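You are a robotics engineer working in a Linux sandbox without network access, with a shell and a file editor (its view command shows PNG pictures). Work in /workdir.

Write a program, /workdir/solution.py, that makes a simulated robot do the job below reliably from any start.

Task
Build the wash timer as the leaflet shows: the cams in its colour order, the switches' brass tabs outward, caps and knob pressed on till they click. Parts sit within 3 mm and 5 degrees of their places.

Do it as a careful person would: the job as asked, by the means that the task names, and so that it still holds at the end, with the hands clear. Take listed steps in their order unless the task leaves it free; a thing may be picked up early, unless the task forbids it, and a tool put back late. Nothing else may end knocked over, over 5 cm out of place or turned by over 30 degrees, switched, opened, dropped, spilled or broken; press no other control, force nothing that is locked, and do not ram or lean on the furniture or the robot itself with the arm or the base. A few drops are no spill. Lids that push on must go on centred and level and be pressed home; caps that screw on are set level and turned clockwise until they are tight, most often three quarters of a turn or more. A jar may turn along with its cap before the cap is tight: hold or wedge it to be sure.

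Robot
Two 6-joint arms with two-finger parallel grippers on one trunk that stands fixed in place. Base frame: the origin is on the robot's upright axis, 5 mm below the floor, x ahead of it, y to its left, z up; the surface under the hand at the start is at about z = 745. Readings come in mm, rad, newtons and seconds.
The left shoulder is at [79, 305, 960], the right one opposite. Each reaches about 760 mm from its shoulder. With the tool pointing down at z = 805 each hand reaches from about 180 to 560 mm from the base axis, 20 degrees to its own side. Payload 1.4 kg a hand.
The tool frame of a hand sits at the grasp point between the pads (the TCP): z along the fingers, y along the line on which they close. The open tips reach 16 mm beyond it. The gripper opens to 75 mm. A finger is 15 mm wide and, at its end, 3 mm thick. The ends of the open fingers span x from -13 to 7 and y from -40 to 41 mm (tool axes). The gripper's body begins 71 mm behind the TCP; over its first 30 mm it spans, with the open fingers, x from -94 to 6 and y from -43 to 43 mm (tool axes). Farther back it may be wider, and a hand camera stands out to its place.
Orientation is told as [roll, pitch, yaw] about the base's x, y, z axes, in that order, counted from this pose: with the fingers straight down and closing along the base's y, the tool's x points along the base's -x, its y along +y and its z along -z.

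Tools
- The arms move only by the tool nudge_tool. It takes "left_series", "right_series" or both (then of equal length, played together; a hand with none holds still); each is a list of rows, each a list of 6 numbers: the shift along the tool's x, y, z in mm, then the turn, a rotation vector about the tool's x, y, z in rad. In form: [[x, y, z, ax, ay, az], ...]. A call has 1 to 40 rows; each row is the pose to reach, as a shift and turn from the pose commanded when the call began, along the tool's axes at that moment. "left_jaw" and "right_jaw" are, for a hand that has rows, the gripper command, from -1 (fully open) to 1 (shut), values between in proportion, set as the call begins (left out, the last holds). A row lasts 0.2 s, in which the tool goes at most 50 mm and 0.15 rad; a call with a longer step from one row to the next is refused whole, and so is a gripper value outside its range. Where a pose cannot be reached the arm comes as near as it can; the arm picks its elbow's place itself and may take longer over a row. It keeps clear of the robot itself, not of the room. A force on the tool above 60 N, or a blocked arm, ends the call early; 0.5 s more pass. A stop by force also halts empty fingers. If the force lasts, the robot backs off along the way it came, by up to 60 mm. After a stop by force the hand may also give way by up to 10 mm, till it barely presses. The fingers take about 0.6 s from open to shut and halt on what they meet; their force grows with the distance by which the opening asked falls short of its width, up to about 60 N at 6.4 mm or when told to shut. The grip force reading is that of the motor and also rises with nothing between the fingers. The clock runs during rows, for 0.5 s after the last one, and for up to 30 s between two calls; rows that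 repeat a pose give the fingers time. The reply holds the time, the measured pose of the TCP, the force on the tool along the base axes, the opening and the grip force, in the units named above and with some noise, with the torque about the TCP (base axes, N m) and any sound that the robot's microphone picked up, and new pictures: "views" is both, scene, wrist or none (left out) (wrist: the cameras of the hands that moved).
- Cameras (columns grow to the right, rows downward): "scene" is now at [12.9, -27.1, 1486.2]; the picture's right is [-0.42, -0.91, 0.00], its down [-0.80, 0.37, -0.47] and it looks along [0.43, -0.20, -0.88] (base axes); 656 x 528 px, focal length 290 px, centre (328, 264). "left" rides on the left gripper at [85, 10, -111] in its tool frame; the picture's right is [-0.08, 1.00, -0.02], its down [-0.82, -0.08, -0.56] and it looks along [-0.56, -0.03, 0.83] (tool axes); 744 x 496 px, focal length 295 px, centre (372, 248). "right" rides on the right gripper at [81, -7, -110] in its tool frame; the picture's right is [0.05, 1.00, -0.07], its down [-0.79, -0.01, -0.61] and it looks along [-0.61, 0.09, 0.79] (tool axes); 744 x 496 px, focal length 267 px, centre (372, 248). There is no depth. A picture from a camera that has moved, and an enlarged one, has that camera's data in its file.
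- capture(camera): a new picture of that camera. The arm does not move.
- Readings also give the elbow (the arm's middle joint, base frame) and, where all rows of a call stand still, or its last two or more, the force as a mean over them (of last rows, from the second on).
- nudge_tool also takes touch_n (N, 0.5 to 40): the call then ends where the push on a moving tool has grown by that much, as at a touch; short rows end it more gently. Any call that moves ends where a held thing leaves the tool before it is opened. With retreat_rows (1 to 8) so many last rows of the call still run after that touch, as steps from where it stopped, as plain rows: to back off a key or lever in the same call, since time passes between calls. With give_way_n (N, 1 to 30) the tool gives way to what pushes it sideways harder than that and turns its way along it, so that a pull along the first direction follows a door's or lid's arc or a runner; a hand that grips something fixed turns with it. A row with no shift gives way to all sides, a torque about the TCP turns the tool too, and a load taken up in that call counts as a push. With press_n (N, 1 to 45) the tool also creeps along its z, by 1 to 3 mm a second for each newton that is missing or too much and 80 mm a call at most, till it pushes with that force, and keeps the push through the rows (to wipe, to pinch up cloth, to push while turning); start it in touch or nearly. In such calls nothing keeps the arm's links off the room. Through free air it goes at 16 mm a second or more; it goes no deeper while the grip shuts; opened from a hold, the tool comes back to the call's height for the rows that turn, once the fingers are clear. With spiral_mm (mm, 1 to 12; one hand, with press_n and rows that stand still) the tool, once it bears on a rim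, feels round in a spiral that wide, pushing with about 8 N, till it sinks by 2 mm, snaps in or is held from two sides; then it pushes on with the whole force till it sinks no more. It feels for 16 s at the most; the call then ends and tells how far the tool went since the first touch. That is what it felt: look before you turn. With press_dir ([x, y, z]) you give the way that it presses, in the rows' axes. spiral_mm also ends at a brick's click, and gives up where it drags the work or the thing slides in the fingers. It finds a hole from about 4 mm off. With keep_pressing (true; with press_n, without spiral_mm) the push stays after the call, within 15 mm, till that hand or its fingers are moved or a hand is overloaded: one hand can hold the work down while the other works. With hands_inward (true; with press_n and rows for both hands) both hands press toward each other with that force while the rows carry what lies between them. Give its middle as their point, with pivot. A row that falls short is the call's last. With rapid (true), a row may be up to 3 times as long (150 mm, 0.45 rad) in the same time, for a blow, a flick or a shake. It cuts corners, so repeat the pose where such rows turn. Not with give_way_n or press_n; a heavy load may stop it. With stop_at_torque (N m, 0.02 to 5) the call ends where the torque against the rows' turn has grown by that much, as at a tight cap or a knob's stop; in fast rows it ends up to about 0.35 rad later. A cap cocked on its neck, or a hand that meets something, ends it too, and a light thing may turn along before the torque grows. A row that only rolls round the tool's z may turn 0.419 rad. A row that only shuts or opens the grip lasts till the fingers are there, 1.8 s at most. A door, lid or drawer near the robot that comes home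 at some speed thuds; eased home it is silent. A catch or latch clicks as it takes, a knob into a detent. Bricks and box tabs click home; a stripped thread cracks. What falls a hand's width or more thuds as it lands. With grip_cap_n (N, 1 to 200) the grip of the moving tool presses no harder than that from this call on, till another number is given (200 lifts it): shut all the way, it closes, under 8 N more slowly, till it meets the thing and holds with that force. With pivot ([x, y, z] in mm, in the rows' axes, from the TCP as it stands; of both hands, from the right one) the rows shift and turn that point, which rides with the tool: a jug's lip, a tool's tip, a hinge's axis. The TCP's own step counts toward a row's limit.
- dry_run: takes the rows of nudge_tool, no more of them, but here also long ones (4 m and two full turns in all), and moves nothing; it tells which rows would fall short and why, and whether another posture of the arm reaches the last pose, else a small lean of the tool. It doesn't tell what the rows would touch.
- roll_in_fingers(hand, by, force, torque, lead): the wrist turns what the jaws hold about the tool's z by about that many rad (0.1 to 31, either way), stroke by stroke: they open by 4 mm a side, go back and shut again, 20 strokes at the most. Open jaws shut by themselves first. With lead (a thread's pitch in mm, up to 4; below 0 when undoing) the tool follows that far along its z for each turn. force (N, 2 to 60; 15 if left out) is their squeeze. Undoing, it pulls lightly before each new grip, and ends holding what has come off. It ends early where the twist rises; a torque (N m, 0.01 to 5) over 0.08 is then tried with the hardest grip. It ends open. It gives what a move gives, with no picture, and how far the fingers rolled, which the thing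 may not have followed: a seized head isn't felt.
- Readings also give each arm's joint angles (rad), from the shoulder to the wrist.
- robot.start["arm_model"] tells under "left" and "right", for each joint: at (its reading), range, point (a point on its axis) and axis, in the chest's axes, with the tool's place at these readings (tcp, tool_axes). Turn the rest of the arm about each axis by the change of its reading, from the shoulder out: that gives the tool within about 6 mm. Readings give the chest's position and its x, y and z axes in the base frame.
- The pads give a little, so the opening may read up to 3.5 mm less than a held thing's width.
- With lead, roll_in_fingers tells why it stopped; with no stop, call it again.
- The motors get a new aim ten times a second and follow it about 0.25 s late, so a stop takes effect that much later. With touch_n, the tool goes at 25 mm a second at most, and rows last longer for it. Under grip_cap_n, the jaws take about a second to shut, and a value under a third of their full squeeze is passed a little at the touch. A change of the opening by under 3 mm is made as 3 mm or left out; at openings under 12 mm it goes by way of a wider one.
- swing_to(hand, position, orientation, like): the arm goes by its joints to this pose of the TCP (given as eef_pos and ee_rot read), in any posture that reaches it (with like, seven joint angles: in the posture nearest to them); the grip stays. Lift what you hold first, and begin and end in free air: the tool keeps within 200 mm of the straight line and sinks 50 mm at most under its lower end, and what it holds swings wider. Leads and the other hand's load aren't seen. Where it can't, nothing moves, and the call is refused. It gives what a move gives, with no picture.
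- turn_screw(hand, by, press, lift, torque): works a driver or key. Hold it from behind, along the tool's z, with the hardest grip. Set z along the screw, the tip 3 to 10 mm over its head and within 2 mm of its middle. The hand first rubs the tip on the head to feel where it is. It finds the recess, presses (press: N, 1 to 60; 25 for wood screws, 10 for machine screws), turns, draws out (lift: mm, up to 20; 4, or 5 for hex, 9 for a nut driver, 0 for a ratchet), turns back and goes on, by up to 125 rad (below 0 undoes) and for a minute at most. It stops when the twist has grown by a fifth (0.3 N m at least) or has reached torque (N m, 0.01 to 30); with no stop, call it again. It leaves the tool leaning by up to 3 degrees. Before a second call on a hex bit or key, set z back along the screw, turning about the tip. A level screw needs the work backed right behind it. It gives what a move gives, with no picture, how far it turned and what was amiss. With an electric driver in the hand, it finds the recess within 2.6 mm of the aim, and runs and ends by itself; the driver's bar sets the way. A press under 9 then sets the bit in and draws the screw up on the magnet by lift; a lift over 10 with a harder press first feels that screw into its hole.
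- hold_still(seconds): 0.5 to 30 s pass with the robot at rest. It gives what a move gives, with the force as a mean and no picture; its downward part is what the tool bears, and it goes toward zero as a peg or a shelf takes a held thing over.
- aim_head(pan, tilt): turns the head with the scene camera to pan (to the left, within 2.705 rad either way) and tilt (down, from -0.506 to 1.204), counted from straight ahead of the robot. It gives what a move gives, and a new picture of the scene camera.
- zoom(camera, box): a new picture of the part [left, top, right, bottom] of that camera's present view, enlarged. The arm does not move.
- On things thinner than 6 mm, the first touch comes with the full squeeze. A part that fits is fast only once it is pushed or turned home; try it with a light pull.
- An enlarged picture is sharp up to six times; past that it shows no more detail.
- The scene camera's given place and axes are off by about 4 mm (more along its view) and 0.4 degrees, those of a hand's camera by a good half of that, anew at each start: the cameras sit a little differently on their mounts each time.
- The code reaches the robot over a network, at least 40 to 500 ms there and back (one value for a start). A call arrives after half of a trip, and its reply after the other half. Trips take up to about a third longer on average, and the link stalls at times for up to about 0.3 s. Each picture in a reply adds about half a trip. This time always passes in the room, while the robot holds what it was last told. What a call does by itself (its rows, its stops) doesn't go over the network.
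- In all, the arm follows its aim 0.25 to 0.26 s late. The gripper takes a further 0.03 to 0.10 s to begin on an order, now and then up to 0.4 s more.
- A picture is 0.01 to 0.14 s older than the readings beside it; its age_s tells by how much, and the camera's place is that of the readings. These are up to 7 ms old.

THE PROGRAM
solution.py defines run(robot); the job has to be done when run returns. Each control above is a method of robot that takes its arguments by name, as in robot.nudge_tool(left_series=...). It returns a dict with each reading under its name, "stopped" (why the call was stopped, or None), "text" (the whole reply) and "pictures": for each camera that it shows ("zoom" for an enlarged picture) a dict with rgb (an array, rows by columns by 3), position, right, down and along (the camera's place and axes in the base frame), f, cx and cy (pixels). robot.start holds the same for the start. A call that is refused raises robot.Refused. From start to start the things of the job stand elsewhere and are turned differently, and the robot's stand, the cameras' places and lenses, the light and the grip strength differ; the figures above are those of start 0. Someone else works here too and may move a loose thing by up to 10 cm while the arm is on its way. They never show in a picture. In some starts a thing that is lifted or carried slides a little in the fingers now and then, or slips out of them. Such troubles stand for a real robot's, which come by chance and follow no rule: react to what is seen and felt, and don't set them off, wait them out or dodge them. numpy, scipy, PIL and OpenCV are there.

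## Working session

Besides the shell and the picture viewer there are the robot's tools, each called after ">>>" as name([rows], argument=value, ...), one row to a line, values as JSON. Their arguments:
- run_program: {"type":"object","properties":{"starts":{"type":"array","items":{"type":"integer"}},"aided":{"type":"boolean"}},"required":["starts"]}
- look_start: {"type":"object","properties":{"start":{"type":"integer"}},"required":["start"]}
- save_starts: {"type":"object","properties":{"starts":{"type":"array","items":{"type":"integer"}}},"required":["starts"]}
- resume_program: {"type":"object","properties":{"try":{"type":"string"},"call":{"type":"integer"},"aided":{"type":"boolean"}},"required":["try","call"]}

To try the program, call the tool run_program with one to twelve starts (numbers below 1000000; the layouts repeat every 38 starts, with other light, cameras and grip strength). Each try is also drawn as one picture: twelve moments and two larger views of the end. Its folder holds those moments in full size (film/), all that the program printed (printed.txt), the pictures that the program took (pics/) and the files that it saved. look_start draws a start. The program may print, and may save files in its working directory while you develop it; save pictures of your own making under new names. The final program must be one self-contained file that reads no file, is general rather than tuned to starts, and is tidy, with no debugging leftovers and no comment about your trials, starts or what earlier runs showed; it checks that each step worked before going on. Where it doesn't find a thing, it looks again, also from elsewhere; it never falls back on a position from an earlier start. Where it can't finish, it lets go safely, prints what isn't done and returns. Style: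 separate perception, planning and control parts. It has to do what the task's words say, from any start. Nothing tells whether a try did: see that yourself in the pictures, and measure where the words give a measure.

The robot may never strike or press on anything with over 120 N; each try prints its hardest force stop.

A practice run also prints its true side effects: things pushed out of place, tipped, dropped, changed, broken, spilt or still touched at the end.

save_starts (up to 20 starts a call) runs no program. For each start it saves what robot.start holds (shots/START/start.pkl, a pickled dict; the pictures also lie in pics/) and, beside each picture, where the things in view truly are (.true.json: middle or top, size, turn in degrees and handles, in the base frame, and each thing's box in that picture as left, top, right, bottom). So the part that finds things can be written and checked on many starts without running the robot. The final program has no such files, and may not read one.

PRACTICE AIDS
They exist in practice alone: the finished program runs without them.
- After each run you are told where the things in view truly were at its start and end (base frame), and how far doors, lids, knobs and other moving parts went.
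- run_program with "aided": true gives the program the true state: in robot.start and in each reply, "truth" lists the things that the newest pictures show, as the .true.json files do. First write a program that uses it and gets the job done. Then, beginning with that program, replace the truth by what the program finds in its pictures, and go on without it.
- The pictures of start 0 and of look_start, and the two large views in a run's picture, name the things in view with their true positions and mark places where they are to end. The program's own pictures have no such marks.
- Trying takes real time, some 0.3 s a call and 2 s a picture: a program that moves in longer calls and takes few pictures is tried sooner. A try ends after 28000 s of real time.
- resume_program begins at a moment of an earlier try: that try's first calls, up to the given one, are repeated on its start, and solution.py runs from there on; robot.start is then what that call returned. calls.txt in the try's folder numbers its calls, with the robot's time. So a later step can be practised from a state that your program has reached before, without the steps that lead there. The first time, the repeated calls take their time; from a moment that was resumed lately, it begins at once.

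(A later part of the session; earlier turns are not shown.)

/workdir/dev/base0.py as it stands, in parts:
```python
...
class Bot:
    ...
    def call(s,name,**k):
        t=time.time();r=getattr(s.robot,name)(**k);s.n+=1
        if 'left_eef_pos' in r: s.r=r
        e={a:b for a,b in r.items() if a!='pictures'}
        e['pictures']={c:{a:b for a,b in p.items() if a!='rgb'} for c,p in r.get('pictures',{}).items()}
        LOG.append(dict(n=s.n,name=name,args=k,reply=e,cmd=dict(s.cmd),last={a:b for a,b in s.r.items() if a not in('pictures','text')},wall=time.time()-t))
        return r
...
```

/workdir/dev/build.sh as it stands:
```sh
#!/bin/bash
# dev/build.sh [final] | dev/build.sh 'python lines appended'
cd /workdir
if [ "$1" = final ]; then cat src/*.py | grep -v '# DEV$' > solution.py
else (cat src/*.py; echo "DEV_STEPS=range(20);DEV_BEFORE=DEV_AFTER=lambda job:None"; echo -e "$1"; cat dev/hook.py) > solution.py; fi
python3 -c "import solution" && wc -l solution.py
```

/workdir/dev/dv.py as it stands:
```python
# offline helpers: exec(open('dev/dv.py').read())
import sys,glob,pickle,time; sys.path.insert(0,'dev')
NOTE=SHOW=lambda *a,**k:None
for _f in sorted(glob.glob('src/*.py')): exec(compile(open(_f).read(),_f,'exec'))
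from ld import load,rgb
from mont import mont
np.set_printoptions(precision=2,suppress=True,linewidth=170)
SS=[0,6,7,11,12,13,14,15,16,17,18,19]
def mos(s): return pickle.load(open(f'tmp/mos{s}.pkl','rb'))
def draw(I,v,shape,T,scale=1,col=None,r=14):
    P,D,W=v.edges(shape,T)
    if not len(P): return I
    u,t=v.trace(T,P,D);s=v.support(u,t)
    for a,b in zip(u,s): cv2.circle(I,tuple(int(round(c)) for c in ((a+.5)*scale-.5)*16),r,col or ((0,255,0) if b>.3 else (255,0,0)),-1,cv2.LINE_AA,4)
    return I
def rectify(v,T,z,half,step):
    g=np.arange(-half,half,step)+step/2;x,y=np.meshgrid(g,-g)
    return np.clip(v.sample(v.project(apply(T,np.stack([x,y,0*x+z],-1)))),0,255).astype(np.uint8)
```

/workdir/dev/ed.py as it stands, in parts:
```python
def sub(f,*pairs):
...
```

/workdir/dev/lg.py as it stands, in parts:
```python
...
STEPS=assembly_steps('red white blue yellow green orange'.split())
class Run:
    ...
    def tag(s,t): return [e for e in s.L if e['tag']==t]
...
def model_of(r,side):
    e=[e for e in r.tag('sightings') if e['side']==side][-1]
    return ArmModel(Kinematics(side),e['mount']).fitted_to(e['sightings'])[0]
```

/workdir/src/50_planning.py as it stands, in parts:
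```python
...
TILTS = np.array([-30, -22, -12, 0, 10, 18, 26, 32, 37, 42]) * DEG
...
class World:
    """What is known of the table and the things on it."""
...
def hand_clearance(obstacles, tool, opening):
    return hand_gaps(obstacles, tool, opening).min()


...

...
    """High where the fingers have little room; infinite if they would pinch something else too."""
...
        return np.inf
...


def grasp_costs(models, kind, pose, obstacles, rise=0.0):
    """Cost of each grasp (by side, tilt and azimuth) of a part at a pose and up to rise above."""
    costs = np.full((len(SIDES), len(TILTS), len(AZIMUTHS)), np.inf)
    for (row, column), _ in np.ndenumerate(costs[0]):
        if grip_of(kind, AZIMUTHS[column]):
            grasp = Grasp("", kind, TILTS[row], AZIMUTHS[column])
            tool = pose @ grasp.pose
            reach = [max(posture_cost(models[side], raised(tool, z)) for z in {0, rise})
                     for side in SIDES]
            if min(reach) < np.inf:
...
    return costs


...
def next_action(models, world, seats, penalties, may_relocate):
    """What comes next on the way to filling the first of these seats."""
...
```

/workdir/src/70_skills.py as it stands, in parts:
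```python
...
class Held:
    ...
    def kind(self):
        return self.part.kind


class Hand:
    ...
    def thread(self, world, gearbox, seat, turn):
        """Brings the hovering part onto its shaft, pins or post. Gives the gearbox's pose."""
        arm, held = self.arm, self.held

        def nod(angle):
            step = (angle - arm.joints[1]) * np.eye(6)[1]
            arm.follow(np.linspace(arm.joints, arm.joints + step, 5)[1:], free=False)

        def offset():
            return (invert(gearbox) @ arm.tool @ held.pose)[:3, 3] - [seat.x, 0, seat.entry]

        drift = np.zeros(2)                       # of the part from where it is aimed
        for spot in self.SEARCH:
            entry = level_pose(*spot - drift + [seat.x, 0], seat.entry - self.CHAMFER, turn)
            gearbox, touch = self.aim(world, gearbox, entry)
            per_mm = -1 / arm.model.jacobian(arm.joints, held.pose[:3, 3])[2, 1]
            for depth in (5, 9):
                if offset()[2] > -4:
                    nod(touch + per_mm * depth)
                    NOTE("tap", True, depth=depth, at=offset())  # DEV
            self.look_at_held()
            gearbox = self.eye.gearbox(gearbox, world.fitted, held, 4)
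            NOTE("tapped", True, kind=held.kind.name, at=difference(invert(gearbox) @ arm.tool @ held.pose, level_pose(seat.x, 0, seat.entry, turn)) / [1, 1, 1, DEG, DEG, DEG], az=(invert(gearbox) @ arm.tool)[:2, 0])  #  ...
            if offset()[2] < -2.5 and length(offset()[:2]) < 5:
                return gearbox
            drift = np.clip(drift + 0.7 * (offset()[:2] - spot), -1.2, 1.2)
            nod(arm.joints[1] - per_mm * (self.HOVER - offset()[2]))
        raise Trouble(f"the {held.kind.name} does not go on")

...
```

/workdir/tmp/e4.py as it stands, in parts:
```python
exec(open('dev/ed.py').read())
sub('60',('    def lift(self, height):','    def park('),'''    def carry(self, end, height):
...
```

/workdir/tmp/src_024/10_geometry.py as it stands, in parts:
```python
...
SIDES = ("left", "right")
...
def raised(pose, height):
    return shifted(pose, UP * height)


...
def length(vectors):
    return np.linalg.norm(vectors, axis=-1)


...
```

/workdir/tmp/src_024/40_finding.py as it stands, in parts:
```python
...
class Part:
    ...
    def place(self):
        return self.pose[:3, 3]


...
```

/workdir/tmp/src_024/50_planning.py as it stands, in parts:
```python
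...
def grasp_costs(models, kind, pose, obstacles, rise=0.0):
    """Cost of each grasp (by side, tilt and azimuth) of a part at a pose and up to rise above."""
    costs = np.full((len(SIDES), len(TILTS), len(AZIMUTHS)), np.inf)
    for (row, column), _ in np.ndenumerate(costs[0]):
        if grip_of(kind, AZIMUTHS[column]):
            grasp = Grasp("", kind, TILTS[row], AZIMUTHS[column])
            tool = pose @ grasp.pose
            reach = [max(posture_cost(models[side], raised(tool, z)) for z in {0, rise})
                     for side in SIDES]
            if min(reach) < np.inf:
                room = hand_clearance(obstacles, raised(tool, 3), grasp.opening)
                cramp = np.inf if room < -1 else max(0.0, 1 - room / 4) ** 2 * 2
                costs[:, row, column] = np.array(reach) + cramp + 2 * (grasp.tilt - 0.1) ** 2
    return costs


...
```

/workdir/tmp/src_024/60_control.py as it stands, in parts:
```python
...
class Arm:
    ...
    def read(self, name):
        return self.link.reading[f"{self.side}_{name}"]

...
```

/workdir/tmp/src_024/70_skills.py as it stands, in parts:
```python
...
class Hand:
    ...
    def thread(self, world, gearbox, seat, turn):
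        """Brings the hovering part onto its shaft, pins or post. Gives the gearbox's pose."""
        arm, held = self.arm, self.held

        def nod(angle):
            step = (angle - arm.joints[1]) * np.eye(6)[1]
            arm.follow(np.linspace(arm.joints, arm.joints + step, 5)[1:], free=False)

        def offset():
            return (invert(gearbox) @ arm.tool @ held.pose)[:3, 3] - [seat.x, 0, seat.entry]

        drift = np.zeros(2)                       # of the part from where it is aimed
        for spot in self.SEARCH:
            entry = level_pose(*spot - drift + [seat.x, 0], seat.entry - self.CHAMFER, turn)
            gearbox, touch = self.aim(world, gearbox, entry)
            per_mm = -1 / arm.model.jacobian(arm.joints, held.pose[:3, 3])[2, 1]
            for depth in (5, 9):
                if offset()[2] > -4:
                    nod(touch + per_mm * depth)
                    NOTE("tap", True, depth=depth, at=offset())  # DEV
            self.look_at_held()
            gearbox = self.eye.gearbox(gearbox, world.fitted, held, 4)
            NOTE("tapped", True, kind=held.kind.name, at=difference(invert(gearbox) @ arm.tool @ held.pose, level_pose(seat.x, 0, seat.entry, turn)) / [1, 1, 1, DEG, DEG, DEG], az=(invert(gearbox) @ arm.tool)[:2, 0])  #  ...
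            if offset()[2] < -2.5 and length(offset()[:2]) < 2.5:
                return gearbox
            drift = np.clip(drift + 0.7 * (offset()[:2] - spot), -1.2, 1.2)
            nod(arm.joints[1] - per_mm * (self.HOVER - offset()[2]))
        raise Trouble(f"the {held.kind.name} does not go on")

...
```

```bash
cd /workdir && cat dev/ed.py; cat > tmp/e.py <<'EOF'
exec(open('dev/ed.py').read())
sub('70', "length(offset()[:2]) < 2.5:", "length(offset()[:2]) < 5:")
sub('50', """                room = hand_clearance(obstacles, raised(tool, 3), grasp.opening)
                cramp = np.inf if room < -1 else max(0.0, 1 - room / 4) ** 2 * 2
                costs[:, row, column] = np.array(reach) + cramp + 2 * (grasp.tilt - 0.1) ** 2
""", """                costs[:, row, column] = (np.array(reach) + 2 * (grasp.tilt - 0.1) ** 2
                                         + cramp(obstacles, raised(tool, 3), grasp))
""", """def grasp_costs(models""", """def cramp(obstacles, tool, grasp):
    \"\"\"High where the fingers have little room; infinite if they would pinch something else too.\"\"\"
    room = hand_clearance(obstacles, tool, grasp.opening)
    if room < -1 or room < 5 and hand_clearance(obstacles, tool, grasp.width) < 0.5:
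        return np.inf
    return 2 * max(0.0, 1 - room / 4) ** 2


def grasp_costs(models""")
EOF
python3 tmp/e.py; dev/build.sh; export OMP_NUM_THREADS=1; (python3 dev/t4.py $(seq 0 19) > tmp/t4a.txt 2>&1 &) ; (python3 dev/t4.py $(seq 200 219) > tmp/t4b.txt 2>&1 &) ; cat src/40_finding.py
```

```text
def sub(f,*pairs):
    import glob
    f=glob.glob(f'/workdir/src/{f}*')[0];s=open(f).read()
    for a,b in zip(pairs[::2],pairs[1::2]):
        if isinstance(a,tuple):
            i=s.index(a[0]);j=s.index(a[1],i) if a[1] else len(s);s=s[:i]+b+s[j:]
        else:
            assert a in s,(f,a);s=s.replace(a,b)
    open(f,'w').write(s)
2541 solution.py


# ==================================================================================================
# PERCEPTION: finding the things on the table
# ==================================================================================================

TABLE_GUESS = 742.0
WORK_AREA = np.array([[110.0, -820.0], [830.0, 820.0]])
HUES = {"red": 2, "orange": 26, "yellow": 52, "green": 140, "blue": 222}
LYING = np.array([4, 4, 2, 0.01, 0.01, 0.1])      # freedom of a thing that lies on the table


@dataclass(eq=False)
class Part:
    kind: Kind
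    pose: np.ndarray
    score: float = 0.0

    @property
    def place(self):
        return self.pose[:3, 3]


def plan_of(view, area, z, step, blur=1.0):
    return Plan(view, level_pose(*area[0], z), area[1] - area[0], step, blur)


def turns_of(period, step):
    return np.arange(0, period - step / 2, step) if period else [0.0]


def find_gearbox(view, table, shape, guesses=()):
    plan = plan_of(view, WORK_AREA, table + DECK, 2.0)
    spots = plan.search(*face_edges(GEARBOX.shape, DECK), turns_of(np.pi * 2, 4 * DEG), 8, 40)
    guesses = [*guesses, *(spot.pose @ level_pose(0, 0, -DECK, turn)
                           for spot in spots for turn in (0, np.pi))]
    freedom = [15, 15, 15, 0.005, 0.005, 0.1]
    best = ranked(fit(view, shape, guess, freedom, (8, 6, 4, 3, 2, 2)) for guess in guesses)[0]
    return track(view, shape, best.pose, 20, freedom)


def colour_mismatch(rgb, colour):
    """From 0 to 1: how unlike a white-balanced sample is to a named colour."""
    hue, saturation, _ = cv2.cvtColor(np.float32([[rgb]]), cv2.COLOR_RGB2HSV)[0, 0]
    vivid = np.clip((saturation - 0.12) / 0.15, 0, 1)
    if colour not in HUES:
        return vivid
    return min(1, abs(wrap(hue - HUES[colour], 360)) / 60 + (1 - vivid) / 2)


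def ring(pose, radius, z):
    return apply(pose, at_height(circle(radius), z))


def best_turn(view, kind, pose):
    """The turn about its middle at which a disc agrees best with the view."""
    points, directions = (at_height(values, z) for values, z in
                          zip(face_edges(kind.shape, kind.height), (kind.height, 0)))
    weights = np.where(length(points[:, :2]) < 19, 3.0, 1.0)
    blur = max(1.0, round(0.25 * view.focal / view.depth(pose[:3, 3])))
    poses = [pose @ level_pose(0, 0, 0, turn) for turn in turns_of(kind.period, 2 * DEG)]
    pixels, tangents = np.stack([view.trace(each, points, directions) for each in poses], 1)
    return poses[np.argmax(view.support(pixels, tangents, blur) @ weights)]


def search_pattern(kind):
    """The outline by which a kind is searched, and the turns in which it is tried."""
    if kind is SWITCH:
        return *face_edges(kind.shape, PLATE), turns_of(np.pi, 6 * DEG)
    if kind is BRIDGE:
        return *face_edges(kind.shape, PLATE), turns_of(np.pi, 2 * DEG)
    radii = {RATCHET: (23.8, 5.4), DIAL: (28, 25.8, 18.2, 5.4), SPACER: (8, 4.45), CAP: (8,),
             KNOB: (14.2, 11)}.get(kind, (23, 5.4))
    shape = [Prism(circle(radius), 0, spacing=radius / 8) for radius in radii]
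    return *face_edges(shape, 0), [0.0]


def narrowing(view, pose, start):
    """Reaches in pixels for a fit whose guess may be off by start (mm)."""
    reach = max(4.0, start * view.focal / view.depth(pose[:3, 3]))
    return [*np.geomspace(reach, 2, 2 + int(np.log2(reach / 2) * 1.3)), 2]


def flat_contrast(view, pose):
    """How sharp an edge the view shows where a disc at this pose has the flat of its hole."""
    grid = np.stack(np.meshgrid(np.linspace(-3.6, 3.6, 19), np.arange(-4.2, -2.55, 0.1)), -1)
    rows = view.sample(view.project(apply(pose, at_height(grid, PLATE))))
    return np.sqrt(length(rows[3:] - rows[:-3])).mean(1).max()


def settle(view, kind, pose, freedom):
    """Fits a part whose middle is known to a millimetre or two, in whatever turn."""
    def fitted(guess):
        return fit(view, kind.shape, guess, freedom, narrowing(view, pose, 2))

    if kind is SWITCH:
        return ranked(fitted(pose @ level_pose(0, 0, 0, turn)) for turn in (0, np.pi))[0]
    if kind.period <= np.pi:
        return fitted(pose)
    match = fitted(best_turn(view, kind, fitted(best_turn(view, kind, pose)).pose))
    if kind is RATCHET:
        match.pose = max((match.pose @ level_pose(0, 0, 0, tooth * 12 * DEG) for tooth in range(30)),
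                         key=lambda each: flat_contrast(view, each))
    return match


def track(view, shape, guess, reach, freedom, axes=np.eye(3), turns=(0.0,), depths=(0.0,)):
    """Fits a thing within reach of a guess; from several starts, as like edges are easily mistaken."""
    sight = unit(guess[:3, 3] - view.eye)
    blur = round(max(2, max(0.5, reach / 30) * view.focal / view.depth(guess[:3, 3])))
    starts = [guess] + [pose for depth in depths for pose in
                        slide(view, shape, shifted(guess, depth * sight), reach, turns, 3, blur)]
    best = ranked(fit(view, shape, start, freedom, narrowing(view, start, error), axes)
                  for start in starts for error in (1.5, 5))[0]
    for _ in range(2):
        again, slid = (fit(view, shape, start, freedom, (6, 4, 3, 2, 2, 2), axes, guess)
                       for start in (best.pose, *slide(view, shape, best.pose, 4)))
        best = max((best, again, slid), key=lambda match: match.score + 0.02 * (match is again))
    return best


def colour_penalty(view, part, white):
    """What to take off a match's score because its colour is wrong."""
    kind = part.kind
    if kind in (CAP, KNOB):
        radius = kind.shape[0].outline.max()
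        body, ground = (view.colour(ring(part.pose, r, kind.height - 4)) / white
                        for r in (radius - 1.5, radius + 6))
        return 0.3 * colour_mismatch(body + 0.2, "white") + 0.3 * (body.sum() > 0.9 * ground.sum())
    face = view.colour(ring(part.pose, 12 if kind is not SWITCH else 7, PLATE)) / white
    for colour, cam in CAMS.items():
        if kind is cam:
            return 0.4 * colour_mismatch(face, colour)
    if kind is RATCHET:
        return 0.3 * max(0, colour_mismatch(face, "yellow") - 0.3)
    return 0.0


def footprint(kind, pose):
    """The convex outline of a thing as seen from above."""
    corners = np.vstack([at_height(prism.outline, z) for prism in kind.shape
                         for z in (prism.z0, prism.z1)])
    return outline_of(apply(pose, corners))


def distance_to(outline, points):
    """Distance of points from a convex outline, below zero inside; a little short at corners."""
    sides = unit(np.roll(outline, -1, 0) - outline)
    normals = sides[:, ::-1] * [1, -1]
    normals *= np.sign(((outline - outline.mean(0)) * normals).sum(1))[:, None]
    return (np.asarray(points)[..., :2] @ normals.T - (outline * normals).sum(1)).max(-1)


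def find_parts(view, wanted, area, table, white, taken, step=1.0, least=0.55):
    """Loose parts in an area. wanted gives the number of each kind; taken, outlines to pass over."""
    plans, spots, found = {}, {}, []
    for kind, count in wanted.items():
        if kind.height not in plans:
            plans[kind.height] = plan_of(view, area, table + 2 + kind.height, step, 1 / step)
        family = "cams" if kind in CAMS.values() else kind
        if family not in spots:
            tries = 12 if family in ("cams", RATCHET) else 40 if kind is CAP else 2 * count + 6
            spots[family] = plans[kind.height].search(*search_pattern(kind), tries, 12)
        for spot in spots[family]:
            if all(distance_to(outline, spot.pose[:3, 3]) > 0 for outline in taken):
                match = settle(view, kind, raised(spot.pose, -kind.height), LYING)
                part = Part(kind, match.pose)
                part.score = match.score - colour_penalty(view, part, white)
                found.append(part)
    parts = []
    for part in ranked(found):
        room = sum(other.kind is part.kind for other in parts) < wanted[part.kind]
        if part.score > least and room and all(
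                distance_to(footprint(other.kind, other.pose), part.place) > 3 for other in parts):
            parts.append(part)
    return parts


def find_near(view, part, reach):
    """A lying part within reach of where it is thought to be."""
    kind, matches = part.kind, [Match(part.pose, 0.0)]
    half = length(footprint(kind, np.eye(4))).max() + reach + 3
    area = part.place[:2] + np.array([[-half], [half]])
    plan = plan_of(view, area, part.place[2] + kind.height, 0.7, 1.3)
    turns = yaw_of(part.pose) + (np.arange(-20, 21, 2) * DEG if kind.period else np.zeros(1))
    for spot in plan.search(*face_edges(kind.shape, kind.height), turns, 4, 4):
        if length(spot.pose[:2, 3] - part.place[:2]) < reach:
            matches.append(settle(view, kind, raised(spot.pose, -kind.height),
                                  [5, 5, 5, 0.01, 0.01, 0.1]))
    return ranked(matches)[0].pose


def find_trays(view, table, facing):
    """Poses of the trays, which lie about square to the table and have a bright rim."""
    def brightness(pose):
        lines = at_height([RIM.points * scale for scale in (0.98, 1, 1.02)], 0)
        inner, rim, outer = view.sample(view.project(apply(pose, lines))) @ [2, 0, -1]
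        return np.tanh((rim - np.maximum(inner, outer)) / 20).sum()

    plan = plan_of(view, WORK_AREA, table + TRAY_RIM, 2.0, 1.5)
    spots = plan.search(RIM.points, RIM.directions, facing + np.arange(-44, 45) * DEG, 2, 200)
    shifts = [level_pose(x, y, 0) for x in range(-16, 17) for y in range(-16, 17)]
    return [raised(max((spot.pose @ shift for shift in shifts), key=brightness), -TRAY_RIM)
            for spot in spots if spot.score > 0.45]


def find_leaflet(view, table):
    """The pose of the leaflet, which leans on the table and faces the robot."""
    points, directions = (at_height(values[::4], 0) for values in face_edges(LEAFLET, 0))
    feet = np.stack(np.meshgrid(np.arange(420, 1000, 7), np.arange(-700, 700, 6)), -1)
    feet = at_height(feet.reshape(-1, 2), table + 4)
    guesses = []
    for facing in np.arange(-60, 61, 3) * DEG:
        rotation = rot_z(facing - np.pi / 2) @ rot_x(LEAFLET_LEAN)
        spots = feet[np.abs(np.arctan2(feet[:, 1], feet[:, 0]) - facing) < 30 * DEG]
        pixels = view.project(spots[:, None] + points @ rotation.T)
        _, tangents = view.trace(make_pose(rotation, spots.mean(0)), points, directions)
        scores = (view.support(pixels, tangents, 3.0) * view.inside(pixels)).mean(1)
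        guesses.append(Match(make_pose(rotation, spots[scores.argmax()]), scores.max()))
    return ranked(fit(view, LEAFLET, guess.pose, [20, 20, 10, 0.05, 0.05, 0.1], (10, 8, 5, 3, 2))
                  for guess in ranked(guesses)[:4])[0]


def name_colours(samples):
    """Gives each of six white-balanced samples one of the cams' colours."""
    costs = np.array([[colour_mismatch(rgb, colour) ** 2 for colour in CAMS] for rgb in samples])
    rows, columns = linear_sum_assignment(costs)
    return [list(CAMS)[k] for k in columns] if costs[rows, columns].max() < 0.5 else None


def read_leaflet(view, leaflet):
    """The cams' colours from the bottom up, as steps 3 to 8 call for them."""
    samples = []
    for step in range(3, 9):
        left, bottom, right, top = leaflet_panel(step)
        icon = circle(4, right - 11, top - 8.7) * [1, 0.6] + [0, 0.4 * (top - 8.7)]
        cam, paper = (view.colour(apply(leaflet, at_height(outline, 0)))
                      for outline in (icon, circle(3, left + 10, bottom + 8)))
        samples.append(cam / paper)
    return name_colours(samples)
```

```bash
cd /workdir && sleep 450; cat tmp/t4a.txt tmp/t4b.txt | cut -c1-200
```

```text
0 21 gre:(dl130 t42)L-30R10 bri:(dr30 t30)R0
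1 6 swi:(dr30 t24)R10R10
2 19 bri:(dr29 t30)R0
3 7 bri:(dr50 t30)R-22R10
4 17 rat:(SLIDEr 90 0 t18)L10R10 swi:(dr30 t30)R10
5 21 rat:(SLIDEr 90 0 t18)L42R10 swi:(dr30 t30)R10 bri:[capR26][capR18](dr209 t50)(dr130 t38)(dr90 t30)R18
6 14 swi:(dr30 t30)R10 bri:[capR18](dr50 t30)R32R10
7 28 rat:(SLIDEr 90 22 t10)L0R10 bri:(dr50 t30)R26R10
8 34 rat:(SLIDEr 90 -45 t18)L18R10 gre:(dl110 t34)L26R10 swi:(dr30 t30)R10 bri:[capR26][capR18][knoR26](dr190 t42)(dr130 t30)R-12R10
9 9 bri:(dr50 t30)R37R10
10 22 rat:(SLIDEr 60 45 t10)L10R10 swi:(dr30 t30)R10 bri:[knoR37][capR37](dr210 t42)(dr130 t30)R32R10
11 33 pil:R26 bri:[capR26](dr170 t34)R37L10
12 33 dia:(dl30 t50)L42L10
13 19 swi:(dr30 t30)R10R10 swi:(dr30 t30)R10
14 23 rat:(SLIDEr 60 45 t18)L10 bri:[knoR32][capR32](dr190 t50)(dr130 t38)(dr70 t30)R26R10
15 19 rat:(SLIDEl 59 0 t18)L37L10 swi:(dr30 t30)R10 swi:(dr30 t30)R10 bri:(dr90 t30)R18
16 43 swi:(dr30 t30)R10R18 pil:R26 bri:[capR0]!(dr130 t30)R32R10 cap:R26
17 13 pil:R26 bri:(dr90 t30)R10
18 11 bri:(dr50 t30)R-22R10
19 10 swi:(dr30 t30)R10R10 swi:(dr30 t30)R10 bri:(dr30 t30)R10
200 14 red:(dr130 t50)L32R0 gre:(dl130 t42)L42R10 bri:(dr50 t30)R32R10
201 20 
202 14 swi:(dr30 t30)R10 bri:(dr30 t30)R10
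203 19 bri:(dr50 t30)R37R10
204 36 rat:(SLIDEl 90 45 t26)L10
205 27 rat:(SLIDEr 90 -45 t26)L26R10 swi:(dr130 t42)(dr90 t30)R18 bri:[capR26][capR26](dr190 t50)[knoR18](dr50 t42)(dr50 t34)(dr70 t30)R0
206 14 swi:(dr30 t30)R10 pil:R26
207 20 rat:(SLIDEr 60 0 t18)L26R10 swi:(dr30 t30)R10 bri:(dr50 t30)R18
208 37 rat:(SLIDEr 90 45 t18)L18R10 swi:(dr30 t30)R10 swi:(dr30 t30)R10 swi:(dr50 t30)R10 bri:[capR32][capR26][knoR37](dr210 t38)(dr130 t30)R32R10
209 16 bri:(dr50 t30)R37R10
210 32 swi:(dr70 t30)R18 pil:R18!L26 bri:[capR42](SLIDEr 59 0 t10)TRAY[knoR32](dr170 t34)R37R10
211 38 rat:(SLIDEl 90 0 t10)L10 bri:[capR26](dr150 t34)R-22L10
212 24 
213 19 swi:(dr30 t30)R10 bri:(dr30 t30)R0
214 22 rat:(SLIDEr 30 45 t10)L10R10 swi:(dr70 t30)R10 bri:[capR26](dr90 t42)(dr110 t30)R32R10
215 16 bri:(dr110 t34)(dr50 t30)R0L10
216 11 swi:(dr30 t30)R0 bri:[capR26](dr190 t38)R42R10
217 19 rat:(SLIDEr 90 0 t10)R42R10 bri:(dr70 t30)R-12R10
218 20 red:(dl70 t24)R10 bri:[capR18](dr170 t34)R32R10
219 10 swi:(dr30 t30)R10 bri:(dr30 t30)R10
```

```bash
cd /workdir && cat > dev/pw.py <<'EOF'
exec(open('dev/lg.py').read())
# pw.py run:start call... : replan from a logged world
def world_at(R,n):
    e=[e for e in R.tag('world') if e['n']==n][0]
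    w=World(e['gearbox'],e['leaflet'],list(e['trays']),[Part(K[k],p) for k,p in e['loose']],STEPS[:e['fitted']],[],e['known'])
    return w,STEPS[e['fitted']:]
if __name__=='__main__':
  for a in sys.argv[1:]:
    if ':' in a: R=Run(a);M={s:model_of(R,s) for s in SIDES};continue
    w,seats=world_at(R,int(a));x=next_action(M,w,seats,np.zeros((2,len(TILTS),24)),True)
    print(a,type(x).__name__,x.side,round(x.cost,2),getattr(x,'part',None) and (x.part.kind.name,x.part.place.round()),getattr(x,'way',None))
EOF
grep -H -B12 "fingers missed" runs/018_start{4,5}/notes.txt | grep " move " | cut -c1-110; python3 dev/pw.py 024:43 529 555 579 839 954
```

```text
runs/018_start4/notes.txt-120 move kind=ratchet wheel side=left cost=0.31 tilt=10.00 stop=False
runs/018_start4/notes.txt-146 move kind=ratchet wheel side=left cost=1.35 tilt=10.00 stop=False
runs/018_start4/notes.txt-563 move kind=switch side=right cost=3.34 tilt=0.00 stop=True
runs/018_start5/notes.txt-290 move kind=white cam side=right cost=0.02 tilt=10.00 stop=False
runs/018_start5/notes.txt-314 move kind=white cam side=right cost=1.02 tilt=10.00 stop=False
runs/018_start5/notes.txt-411 move kind=blue cam side=right cost=0.25 tilt=10.00 stop=False
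runs/018_start5/notes.txt-434 move kind=blue cam side=right cost=1.02 tilt=10.00 stop=False
runs/018_start5/notes.txt-628 move kind=green cam side=right cost=0.04 tilt=10.00 stop=False
runs/018_start5/notes.txt-651 move kind=green cam side=right cost=1.03 tilt=10.00 stop=False
runs/018_start5/notes.txt-771 move kind=orange cam side=right cost=0.03 tilt=10.00 stop=False
runs/018_start5/notes.txt-794 move kind=orange cam side=right cost=0.84 tilt=10.00 stop=False
529 Move right 3.22 ('switch', array([ 690., -374.,  748.])) None
555 Move right 3.23 ('switch', array([ 696., -363.,  748.])) None
579 Move right 3.23 ('switch', array([ 698., -363.,  748.])) None
839 Drag right 0.0 ('switch', array([ 518., -307.,  748.])) [ 7.76 28.98  0.  ]
954 Drag right 0.0 ('switch', array([ 524., -306.,  748.])) [ 7.76 28.98  0.  ]
```

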